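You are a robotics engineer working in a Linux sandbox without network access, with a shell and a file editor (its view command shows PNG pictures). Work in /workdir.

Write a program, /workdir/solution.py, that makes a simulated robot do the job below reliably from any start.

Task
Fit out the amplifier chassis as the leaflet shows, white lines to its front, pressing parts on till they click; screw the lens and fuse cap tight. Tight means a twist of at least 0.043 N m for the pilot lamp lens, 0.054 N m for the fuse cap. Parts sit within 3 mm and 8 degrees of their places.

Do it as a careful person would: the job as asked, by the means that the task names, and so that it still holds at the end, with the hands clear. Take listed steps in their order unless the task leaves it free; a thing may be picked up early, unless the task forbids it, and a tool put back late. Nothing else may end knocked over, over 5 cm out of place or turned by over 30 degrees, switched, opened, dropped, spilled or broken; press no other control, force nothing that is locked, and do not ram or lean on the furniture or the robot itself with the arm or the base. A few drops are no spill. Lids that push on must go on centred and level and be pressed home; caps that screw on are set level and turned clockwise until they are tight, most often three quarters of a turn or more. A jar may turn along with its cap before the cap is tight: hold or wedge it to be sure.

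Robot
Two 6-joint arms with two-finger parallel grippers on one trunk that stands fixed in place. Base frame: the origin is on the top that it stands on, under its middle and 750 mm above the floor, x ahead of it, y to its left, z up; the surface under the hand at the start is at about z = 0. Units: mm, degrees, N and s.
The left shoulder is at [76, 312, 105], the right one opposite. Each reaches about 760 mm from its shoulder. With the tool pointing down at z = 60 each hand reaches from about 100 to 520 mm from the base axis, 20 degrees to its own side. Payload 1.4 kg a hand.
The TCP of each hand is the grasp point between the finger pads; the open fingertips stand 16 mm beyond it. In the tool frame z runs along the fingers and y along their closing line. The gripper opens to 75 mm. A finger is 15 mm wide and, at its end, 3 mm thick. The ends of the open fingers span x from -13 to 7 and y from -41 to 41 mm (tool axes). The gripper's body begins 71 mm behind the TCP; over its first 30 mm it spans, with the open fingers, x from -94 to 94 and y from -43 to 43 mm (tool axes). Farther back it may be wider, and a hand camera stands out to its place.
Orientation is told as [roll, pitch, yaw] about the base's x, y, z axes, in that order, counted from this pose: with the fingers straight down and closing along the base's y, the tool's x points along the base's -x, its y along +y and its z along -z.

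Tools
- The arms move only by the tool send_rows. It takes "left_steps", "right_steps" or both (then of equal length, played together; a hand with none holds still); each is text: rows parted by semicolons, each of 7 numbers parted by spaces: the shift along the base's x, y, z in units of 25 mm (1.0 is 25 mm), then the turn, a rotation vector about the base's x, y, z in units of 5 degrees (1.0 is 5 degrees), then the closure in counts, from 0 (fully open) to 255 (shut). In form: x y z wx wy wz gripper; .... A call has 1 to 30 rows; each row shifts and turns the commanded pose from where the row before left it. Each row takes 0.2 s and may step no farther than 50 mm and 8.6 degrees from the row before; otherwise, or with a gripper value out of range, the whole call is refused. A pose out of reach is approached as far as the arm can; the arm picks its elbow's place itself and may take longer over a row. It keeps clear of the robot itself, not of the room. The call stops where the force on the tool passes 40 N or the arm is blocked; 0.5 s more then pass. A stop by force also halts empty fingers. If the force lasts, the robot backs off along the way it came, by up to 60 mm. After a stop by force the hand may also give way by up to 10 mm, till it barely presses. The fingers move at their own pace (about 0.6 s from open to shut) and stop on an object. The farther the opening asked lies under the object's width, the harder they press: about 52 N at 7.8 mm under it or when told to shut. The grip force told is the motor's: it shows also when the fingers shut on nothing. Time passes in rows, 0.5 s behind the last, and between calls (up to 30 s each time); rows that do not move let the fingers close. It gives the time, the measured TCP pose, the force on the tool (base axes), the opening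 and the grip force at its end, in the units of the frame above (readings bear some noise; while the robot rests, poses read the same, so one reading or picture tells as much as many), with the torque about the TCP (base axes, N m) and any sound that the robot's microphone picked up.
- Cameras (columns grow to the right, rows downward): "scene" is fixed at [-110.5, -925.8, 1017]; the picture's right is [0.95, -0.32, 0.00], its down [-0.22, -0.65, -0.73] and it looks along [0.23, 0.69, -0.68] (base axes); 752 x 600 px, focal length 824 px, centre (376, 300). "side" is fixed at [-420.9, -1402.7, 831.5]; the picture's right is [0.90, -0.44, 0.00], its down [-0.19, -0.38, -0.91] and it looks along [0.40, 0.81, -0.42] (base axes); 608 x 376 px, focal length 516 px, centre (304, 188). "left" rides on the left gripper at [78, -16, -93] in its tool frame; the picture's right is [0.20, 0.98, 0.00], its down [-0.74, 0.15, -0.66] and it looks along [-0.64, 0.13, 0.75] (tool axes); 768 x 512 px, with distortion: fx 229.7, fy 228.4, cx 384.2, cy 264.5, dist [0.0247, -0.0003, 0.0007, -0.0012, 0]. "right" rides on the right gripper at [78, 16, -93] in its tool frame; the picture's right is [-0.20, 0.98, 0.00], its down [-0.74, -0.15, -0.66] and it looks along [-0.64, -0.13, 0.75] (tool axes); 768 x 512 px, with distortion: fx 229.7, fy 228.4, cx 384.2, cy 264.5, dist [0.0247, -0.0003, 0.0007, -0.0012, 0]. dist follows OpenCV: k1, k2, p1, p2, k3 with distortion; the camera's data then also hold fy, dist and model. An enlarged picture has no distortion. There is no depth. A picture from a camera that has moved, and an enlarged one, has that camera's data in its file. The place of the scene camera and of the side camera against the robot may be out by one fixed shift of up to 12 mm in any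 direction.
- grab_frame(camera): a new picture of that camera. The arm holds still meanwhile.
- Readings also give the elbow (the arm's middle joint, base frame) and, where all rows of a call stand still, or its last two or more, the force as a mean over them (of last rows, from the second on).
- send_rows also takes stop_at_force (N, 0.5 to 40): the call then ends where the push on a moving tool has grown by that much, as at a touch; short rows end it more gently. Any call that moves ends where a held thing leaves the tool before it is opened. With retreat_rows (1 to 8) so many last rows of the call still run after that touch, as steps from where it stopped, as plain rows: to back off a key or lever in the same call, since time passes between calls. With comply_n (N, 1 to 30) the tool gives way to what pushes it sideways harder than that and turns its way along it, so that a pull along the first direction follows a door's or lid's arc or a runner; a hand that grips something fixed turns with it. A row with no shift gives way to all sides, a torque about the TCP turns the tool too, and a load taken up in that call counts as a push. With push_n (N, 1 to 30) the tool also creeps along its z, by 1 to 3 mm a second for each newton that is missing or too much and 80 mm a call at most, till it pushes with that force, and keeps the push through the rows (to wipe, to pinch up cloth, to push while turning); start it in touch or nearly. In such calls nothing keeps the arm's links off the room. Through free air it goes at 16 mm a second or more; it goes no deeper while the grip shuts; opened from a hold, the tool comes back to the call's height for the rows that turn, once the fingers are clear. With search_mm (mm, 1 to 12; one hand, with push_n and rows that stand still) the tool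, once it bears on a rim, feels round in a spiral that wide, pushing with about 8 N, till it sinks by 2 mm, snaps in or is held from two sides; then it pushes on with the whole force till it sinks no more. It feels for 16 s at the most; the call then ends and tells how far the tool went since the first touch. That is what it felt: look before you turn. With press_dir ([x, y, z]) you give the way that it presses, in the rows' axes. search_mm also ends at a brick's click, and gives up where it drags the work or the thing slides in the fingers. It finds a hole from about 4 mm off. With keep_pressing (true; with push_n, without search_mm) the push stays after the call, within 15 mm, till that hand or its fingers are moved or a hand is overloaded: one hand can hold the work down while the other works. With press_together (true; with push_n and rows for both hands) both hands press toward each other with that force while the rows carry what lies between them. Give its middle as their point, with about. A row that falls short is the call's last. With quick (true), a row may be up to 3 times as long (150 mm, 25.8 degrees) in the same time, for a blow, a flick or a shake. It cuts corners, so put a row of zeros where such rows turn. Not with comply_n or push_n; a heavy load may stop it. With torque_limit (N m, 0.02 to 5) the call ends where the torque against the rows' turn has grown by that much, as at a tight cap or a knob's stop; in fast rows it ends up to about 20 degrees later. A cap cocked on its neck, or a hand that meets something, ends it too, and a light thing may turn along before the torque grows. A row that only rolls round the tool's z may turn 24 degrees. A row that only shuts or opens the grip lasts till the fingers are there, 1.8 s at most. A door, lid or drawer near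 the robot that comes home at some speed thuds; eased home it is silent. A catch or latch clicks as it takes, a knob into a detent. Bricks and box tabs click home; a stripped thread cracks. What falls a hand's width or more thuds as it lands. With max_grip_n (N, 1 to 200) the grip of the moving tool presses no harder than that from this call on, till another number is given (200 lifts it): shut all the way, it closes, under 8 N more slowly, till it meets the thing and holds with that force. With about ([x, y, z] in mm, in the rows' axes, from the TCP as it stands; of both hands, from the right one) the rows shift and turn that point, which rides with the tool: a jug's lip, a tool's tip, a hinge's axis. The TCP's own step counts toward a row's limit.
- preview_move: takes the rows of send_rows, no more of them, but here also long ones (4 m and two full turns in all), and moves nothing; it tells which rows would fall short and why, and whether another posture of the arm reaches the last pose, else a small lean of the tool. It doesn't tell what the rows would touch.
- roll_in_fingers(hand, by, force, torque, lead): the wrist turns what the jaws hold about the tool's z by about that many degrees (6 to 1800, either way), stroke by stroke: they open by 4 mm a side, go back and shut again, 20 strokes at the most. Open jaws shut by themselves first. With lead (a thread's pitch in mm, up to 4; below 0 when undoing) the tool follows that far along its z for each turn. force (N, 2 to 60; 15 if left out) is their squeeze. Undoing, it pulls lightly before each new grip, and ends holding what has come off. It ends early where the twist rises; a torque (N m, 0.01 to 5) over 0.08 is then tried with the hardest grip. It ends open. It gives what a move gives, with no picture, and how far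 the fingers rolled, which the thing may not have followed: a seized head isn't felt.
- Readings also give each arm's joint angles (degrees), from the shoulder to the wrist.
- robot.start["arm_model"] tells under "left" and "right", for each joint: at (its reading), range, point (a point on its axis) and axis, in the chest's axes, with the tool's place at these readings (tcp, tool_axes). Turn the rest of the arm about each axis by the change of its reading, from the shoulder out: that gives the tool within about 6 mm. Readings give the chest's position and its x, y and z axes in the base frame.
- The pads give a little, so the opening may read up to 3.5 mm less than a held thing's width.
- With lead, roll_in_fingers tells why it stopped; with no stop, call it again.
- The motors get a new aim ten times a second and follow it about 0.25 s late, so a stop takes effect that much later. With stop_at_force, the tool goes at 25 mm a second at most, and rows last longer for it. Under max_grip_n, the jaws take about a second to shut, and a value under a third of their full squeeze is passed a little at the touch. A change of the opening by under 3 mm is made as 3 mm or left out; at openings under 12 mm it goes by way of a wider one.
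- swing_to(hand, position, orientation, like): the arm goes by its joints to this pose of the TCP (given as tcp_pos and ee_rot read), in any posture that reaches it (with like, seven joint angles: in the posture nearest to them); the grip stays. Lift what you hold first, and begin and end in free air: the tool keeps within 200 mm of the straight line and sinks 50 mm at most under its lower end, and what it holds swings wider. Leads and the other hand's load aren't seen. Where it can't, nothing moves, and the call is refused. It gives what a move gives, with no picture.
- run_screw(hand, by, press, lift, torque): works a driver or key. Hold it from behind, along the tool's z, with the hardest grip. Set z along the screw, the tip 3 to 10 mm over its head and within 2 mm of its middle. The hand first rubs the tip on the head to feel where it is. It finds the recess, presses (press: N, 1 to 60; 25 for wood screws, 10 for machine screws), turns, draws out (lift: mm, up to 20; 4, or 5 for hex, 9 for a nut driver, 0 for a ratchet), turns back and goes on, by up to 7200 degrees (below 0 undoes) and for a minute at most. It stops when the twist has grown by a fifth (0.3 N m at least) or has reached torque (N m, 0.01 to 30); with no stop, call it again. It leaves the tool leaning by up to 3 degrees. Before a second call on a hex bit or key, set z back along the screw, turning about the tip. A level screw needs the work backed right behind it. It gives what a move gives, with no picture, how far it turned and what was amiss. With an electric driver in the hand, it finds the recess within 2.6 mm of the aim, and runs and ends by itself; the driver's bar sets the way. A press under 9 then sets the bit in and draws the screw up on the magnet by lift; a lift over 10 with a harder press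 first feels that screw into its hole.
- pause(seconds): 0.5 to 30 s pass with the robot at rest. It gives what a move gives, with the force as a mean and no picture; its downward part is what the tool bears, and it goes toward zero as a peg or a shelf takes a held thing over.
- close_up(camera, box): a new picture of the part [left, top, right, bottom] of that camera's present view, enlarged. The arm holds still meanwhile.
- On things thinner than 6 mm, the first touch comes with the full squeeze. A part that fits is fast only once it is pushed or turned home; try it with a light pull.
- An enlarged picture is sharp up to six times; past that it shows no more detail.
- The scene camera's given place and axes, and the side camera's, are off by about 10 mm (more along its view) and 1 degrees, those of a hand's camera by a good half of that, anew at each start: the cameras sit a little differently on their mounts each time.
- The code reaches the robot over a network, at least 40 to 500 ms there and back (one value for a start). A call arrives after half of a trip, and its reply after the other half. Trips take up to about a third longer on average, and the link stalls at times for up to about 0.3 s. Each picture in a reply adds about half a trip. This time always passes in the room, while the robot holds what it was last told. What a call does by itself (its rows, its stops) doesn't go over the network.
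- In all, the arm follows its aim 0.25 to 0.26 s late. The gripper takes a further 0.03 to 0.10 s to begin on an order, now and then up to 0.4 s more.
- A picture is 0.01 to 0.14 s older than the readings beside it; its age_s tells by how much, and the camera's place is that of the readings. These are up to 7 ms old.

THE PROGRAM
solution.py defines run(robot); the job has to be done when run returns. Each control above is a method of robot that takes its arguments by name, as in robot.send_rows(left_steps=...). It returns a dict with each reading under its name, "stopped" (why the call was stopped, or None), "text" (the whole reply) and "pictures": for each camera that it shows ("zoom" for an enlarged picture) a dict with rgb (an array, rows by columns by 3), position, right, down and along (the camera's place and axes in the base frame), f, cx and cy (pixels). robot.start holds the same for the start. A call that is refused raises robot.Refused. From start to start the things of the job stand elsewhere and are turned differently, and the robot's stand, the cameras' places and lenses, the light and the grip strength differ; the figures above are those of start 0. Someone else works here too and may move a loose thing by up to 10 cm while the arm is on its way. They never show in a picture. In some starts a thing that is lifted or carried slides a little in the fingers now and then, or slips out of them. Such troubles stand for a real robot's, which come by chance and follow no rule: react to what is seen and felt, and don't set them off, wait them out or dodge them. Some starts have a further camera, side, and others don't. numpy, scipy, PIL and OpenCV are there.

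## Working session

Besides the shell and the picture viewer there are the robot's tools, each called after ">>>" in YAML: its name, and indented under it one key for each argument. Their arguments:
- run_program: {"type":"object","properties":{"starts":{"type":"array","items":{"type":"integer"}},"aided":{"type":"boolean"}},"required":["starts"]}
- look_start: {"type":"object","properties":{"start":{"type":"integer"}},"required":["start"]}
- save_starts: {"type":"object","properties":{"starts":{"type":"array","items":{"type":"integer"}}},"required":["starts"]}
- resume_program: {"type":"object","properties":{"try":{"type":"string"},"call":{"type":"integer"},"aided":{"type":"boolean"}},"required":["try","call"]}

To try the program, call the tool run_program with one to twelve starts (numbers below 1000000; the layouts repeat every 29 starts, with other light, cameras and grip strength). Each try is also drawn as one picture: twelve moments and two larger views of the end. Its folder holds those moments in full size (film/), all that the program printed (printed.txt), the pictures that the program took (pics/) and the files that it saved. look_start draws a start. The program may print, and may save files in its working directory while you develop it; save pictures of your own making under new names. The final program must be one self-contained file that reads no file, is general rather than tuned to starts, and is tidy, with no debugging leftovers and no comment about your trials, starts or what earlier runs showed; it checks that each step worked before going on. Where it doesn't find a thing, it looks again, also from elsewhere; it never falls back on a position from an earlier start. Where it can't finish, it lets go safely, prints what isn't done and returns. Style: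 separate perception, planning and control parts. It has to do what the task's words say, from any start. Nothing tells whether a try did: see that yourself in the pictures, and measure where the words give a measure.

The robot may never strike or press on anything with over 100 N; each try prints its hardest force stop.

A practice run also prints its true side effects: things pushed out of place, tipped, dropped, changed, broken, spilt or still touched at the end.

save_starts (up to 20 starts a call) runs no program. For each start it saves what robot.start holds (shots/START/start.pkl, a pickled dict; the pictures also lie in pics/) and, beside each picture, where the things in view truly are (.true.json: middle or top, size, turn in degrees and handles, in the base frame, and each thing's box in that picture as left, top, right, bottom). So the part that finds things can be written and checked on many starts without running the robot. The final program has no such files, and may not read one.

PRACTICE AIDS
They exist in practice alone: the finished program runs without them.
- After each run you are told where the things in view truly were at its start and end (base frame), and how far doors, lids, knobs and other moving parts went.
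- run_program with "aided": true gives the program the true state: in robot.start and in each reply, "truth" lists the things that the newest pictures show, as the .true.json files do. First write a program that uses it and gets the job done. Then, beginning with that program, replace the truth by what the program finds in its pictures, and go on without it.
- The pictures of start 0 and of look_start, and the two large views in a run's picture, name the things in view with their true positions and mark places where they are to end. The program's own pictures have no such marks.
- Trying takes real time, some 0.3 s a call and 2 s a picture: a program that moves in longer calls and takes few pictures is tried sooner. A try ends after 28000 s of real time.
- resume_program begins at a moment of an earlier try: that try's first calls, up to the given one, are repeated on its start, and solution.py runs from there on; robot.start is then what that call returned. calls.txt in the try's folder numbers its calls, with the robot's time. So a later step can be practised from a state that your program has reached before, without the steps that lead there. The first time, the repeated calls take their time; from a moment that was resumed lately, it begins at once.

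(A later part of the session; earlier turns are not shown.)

View /workdir/v/end_046_0.png

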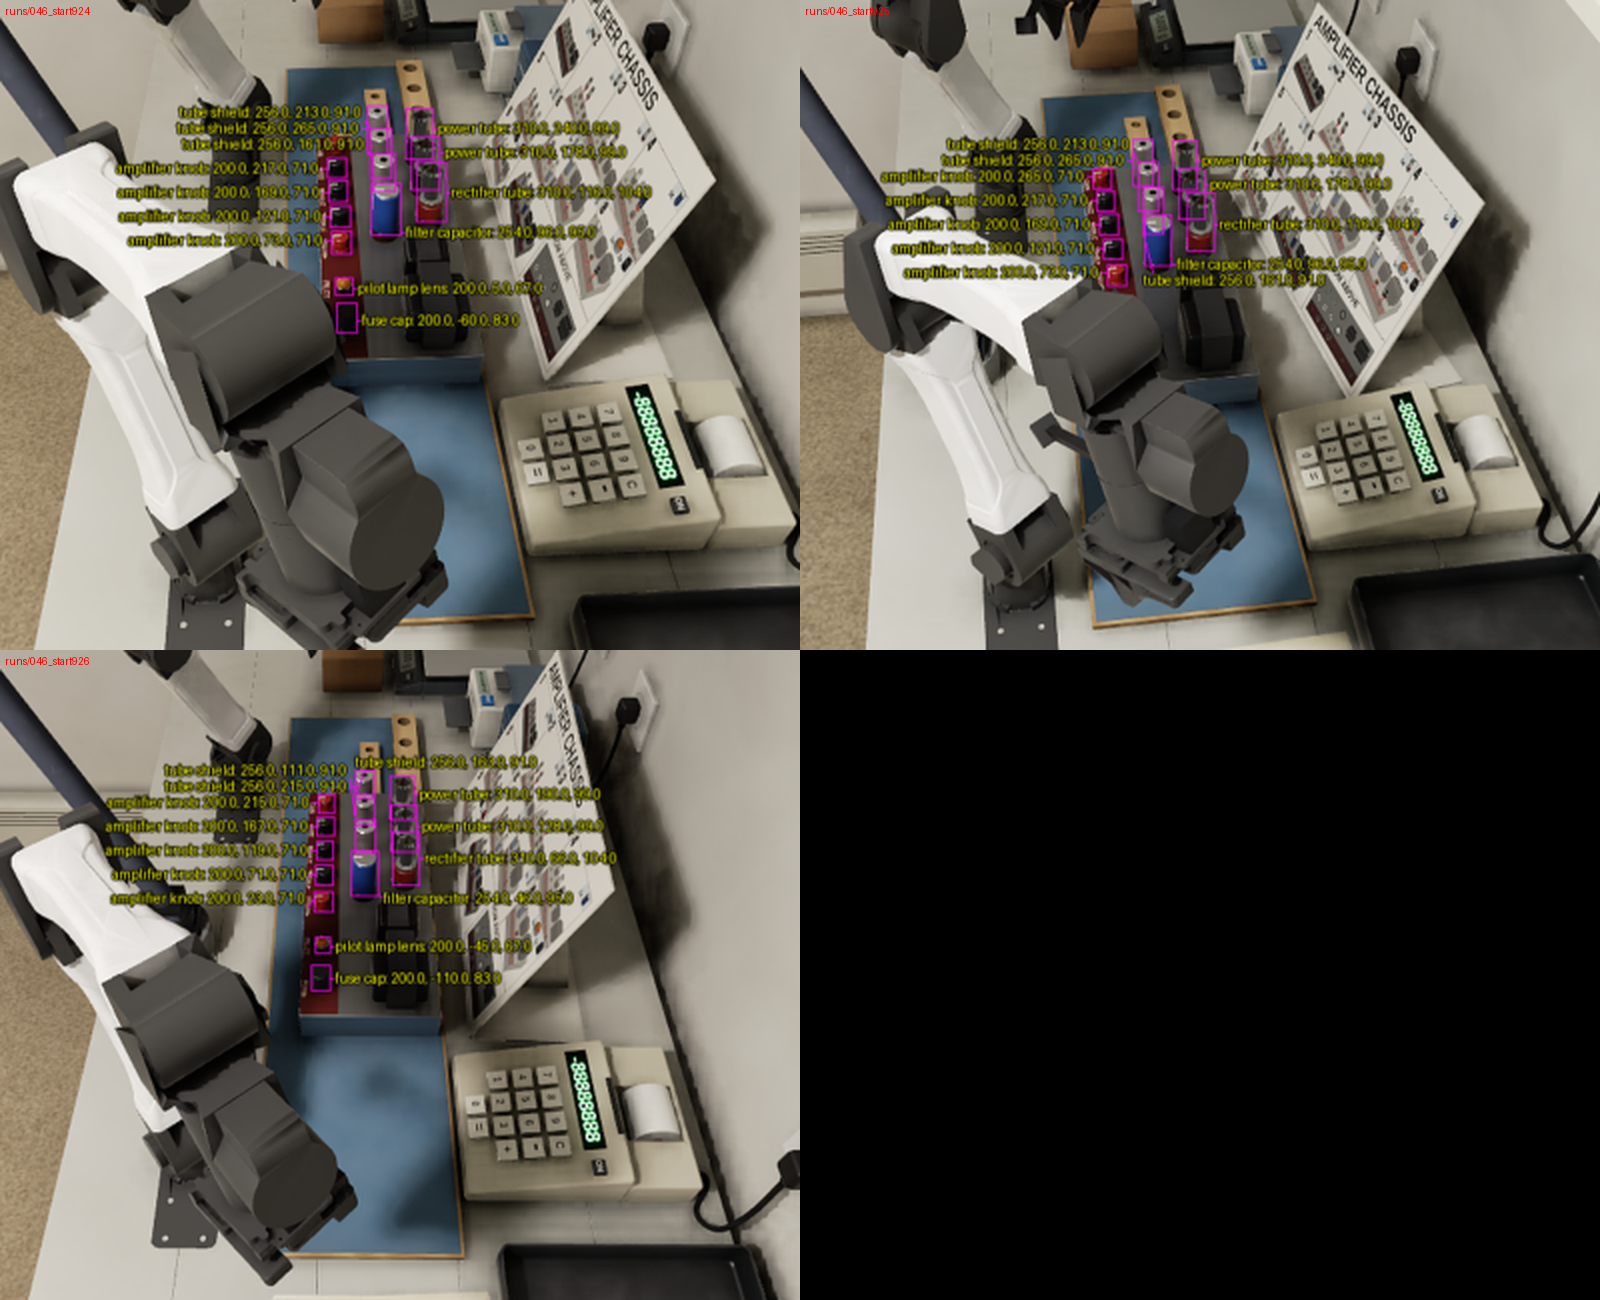

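```bash
cd /workdir; md5sum solution.py bak/solution_v18.py; grep -nE "truth|open\(|pickle|imwrite|np\.save|np\.load" solution.py | head
```

```text
b04b5d07d6b57c9713c66ede2e86ba14  solution.py
b04b5d07d6b57c9713c66ede2e86ba14  bak/solution_v18.py
```

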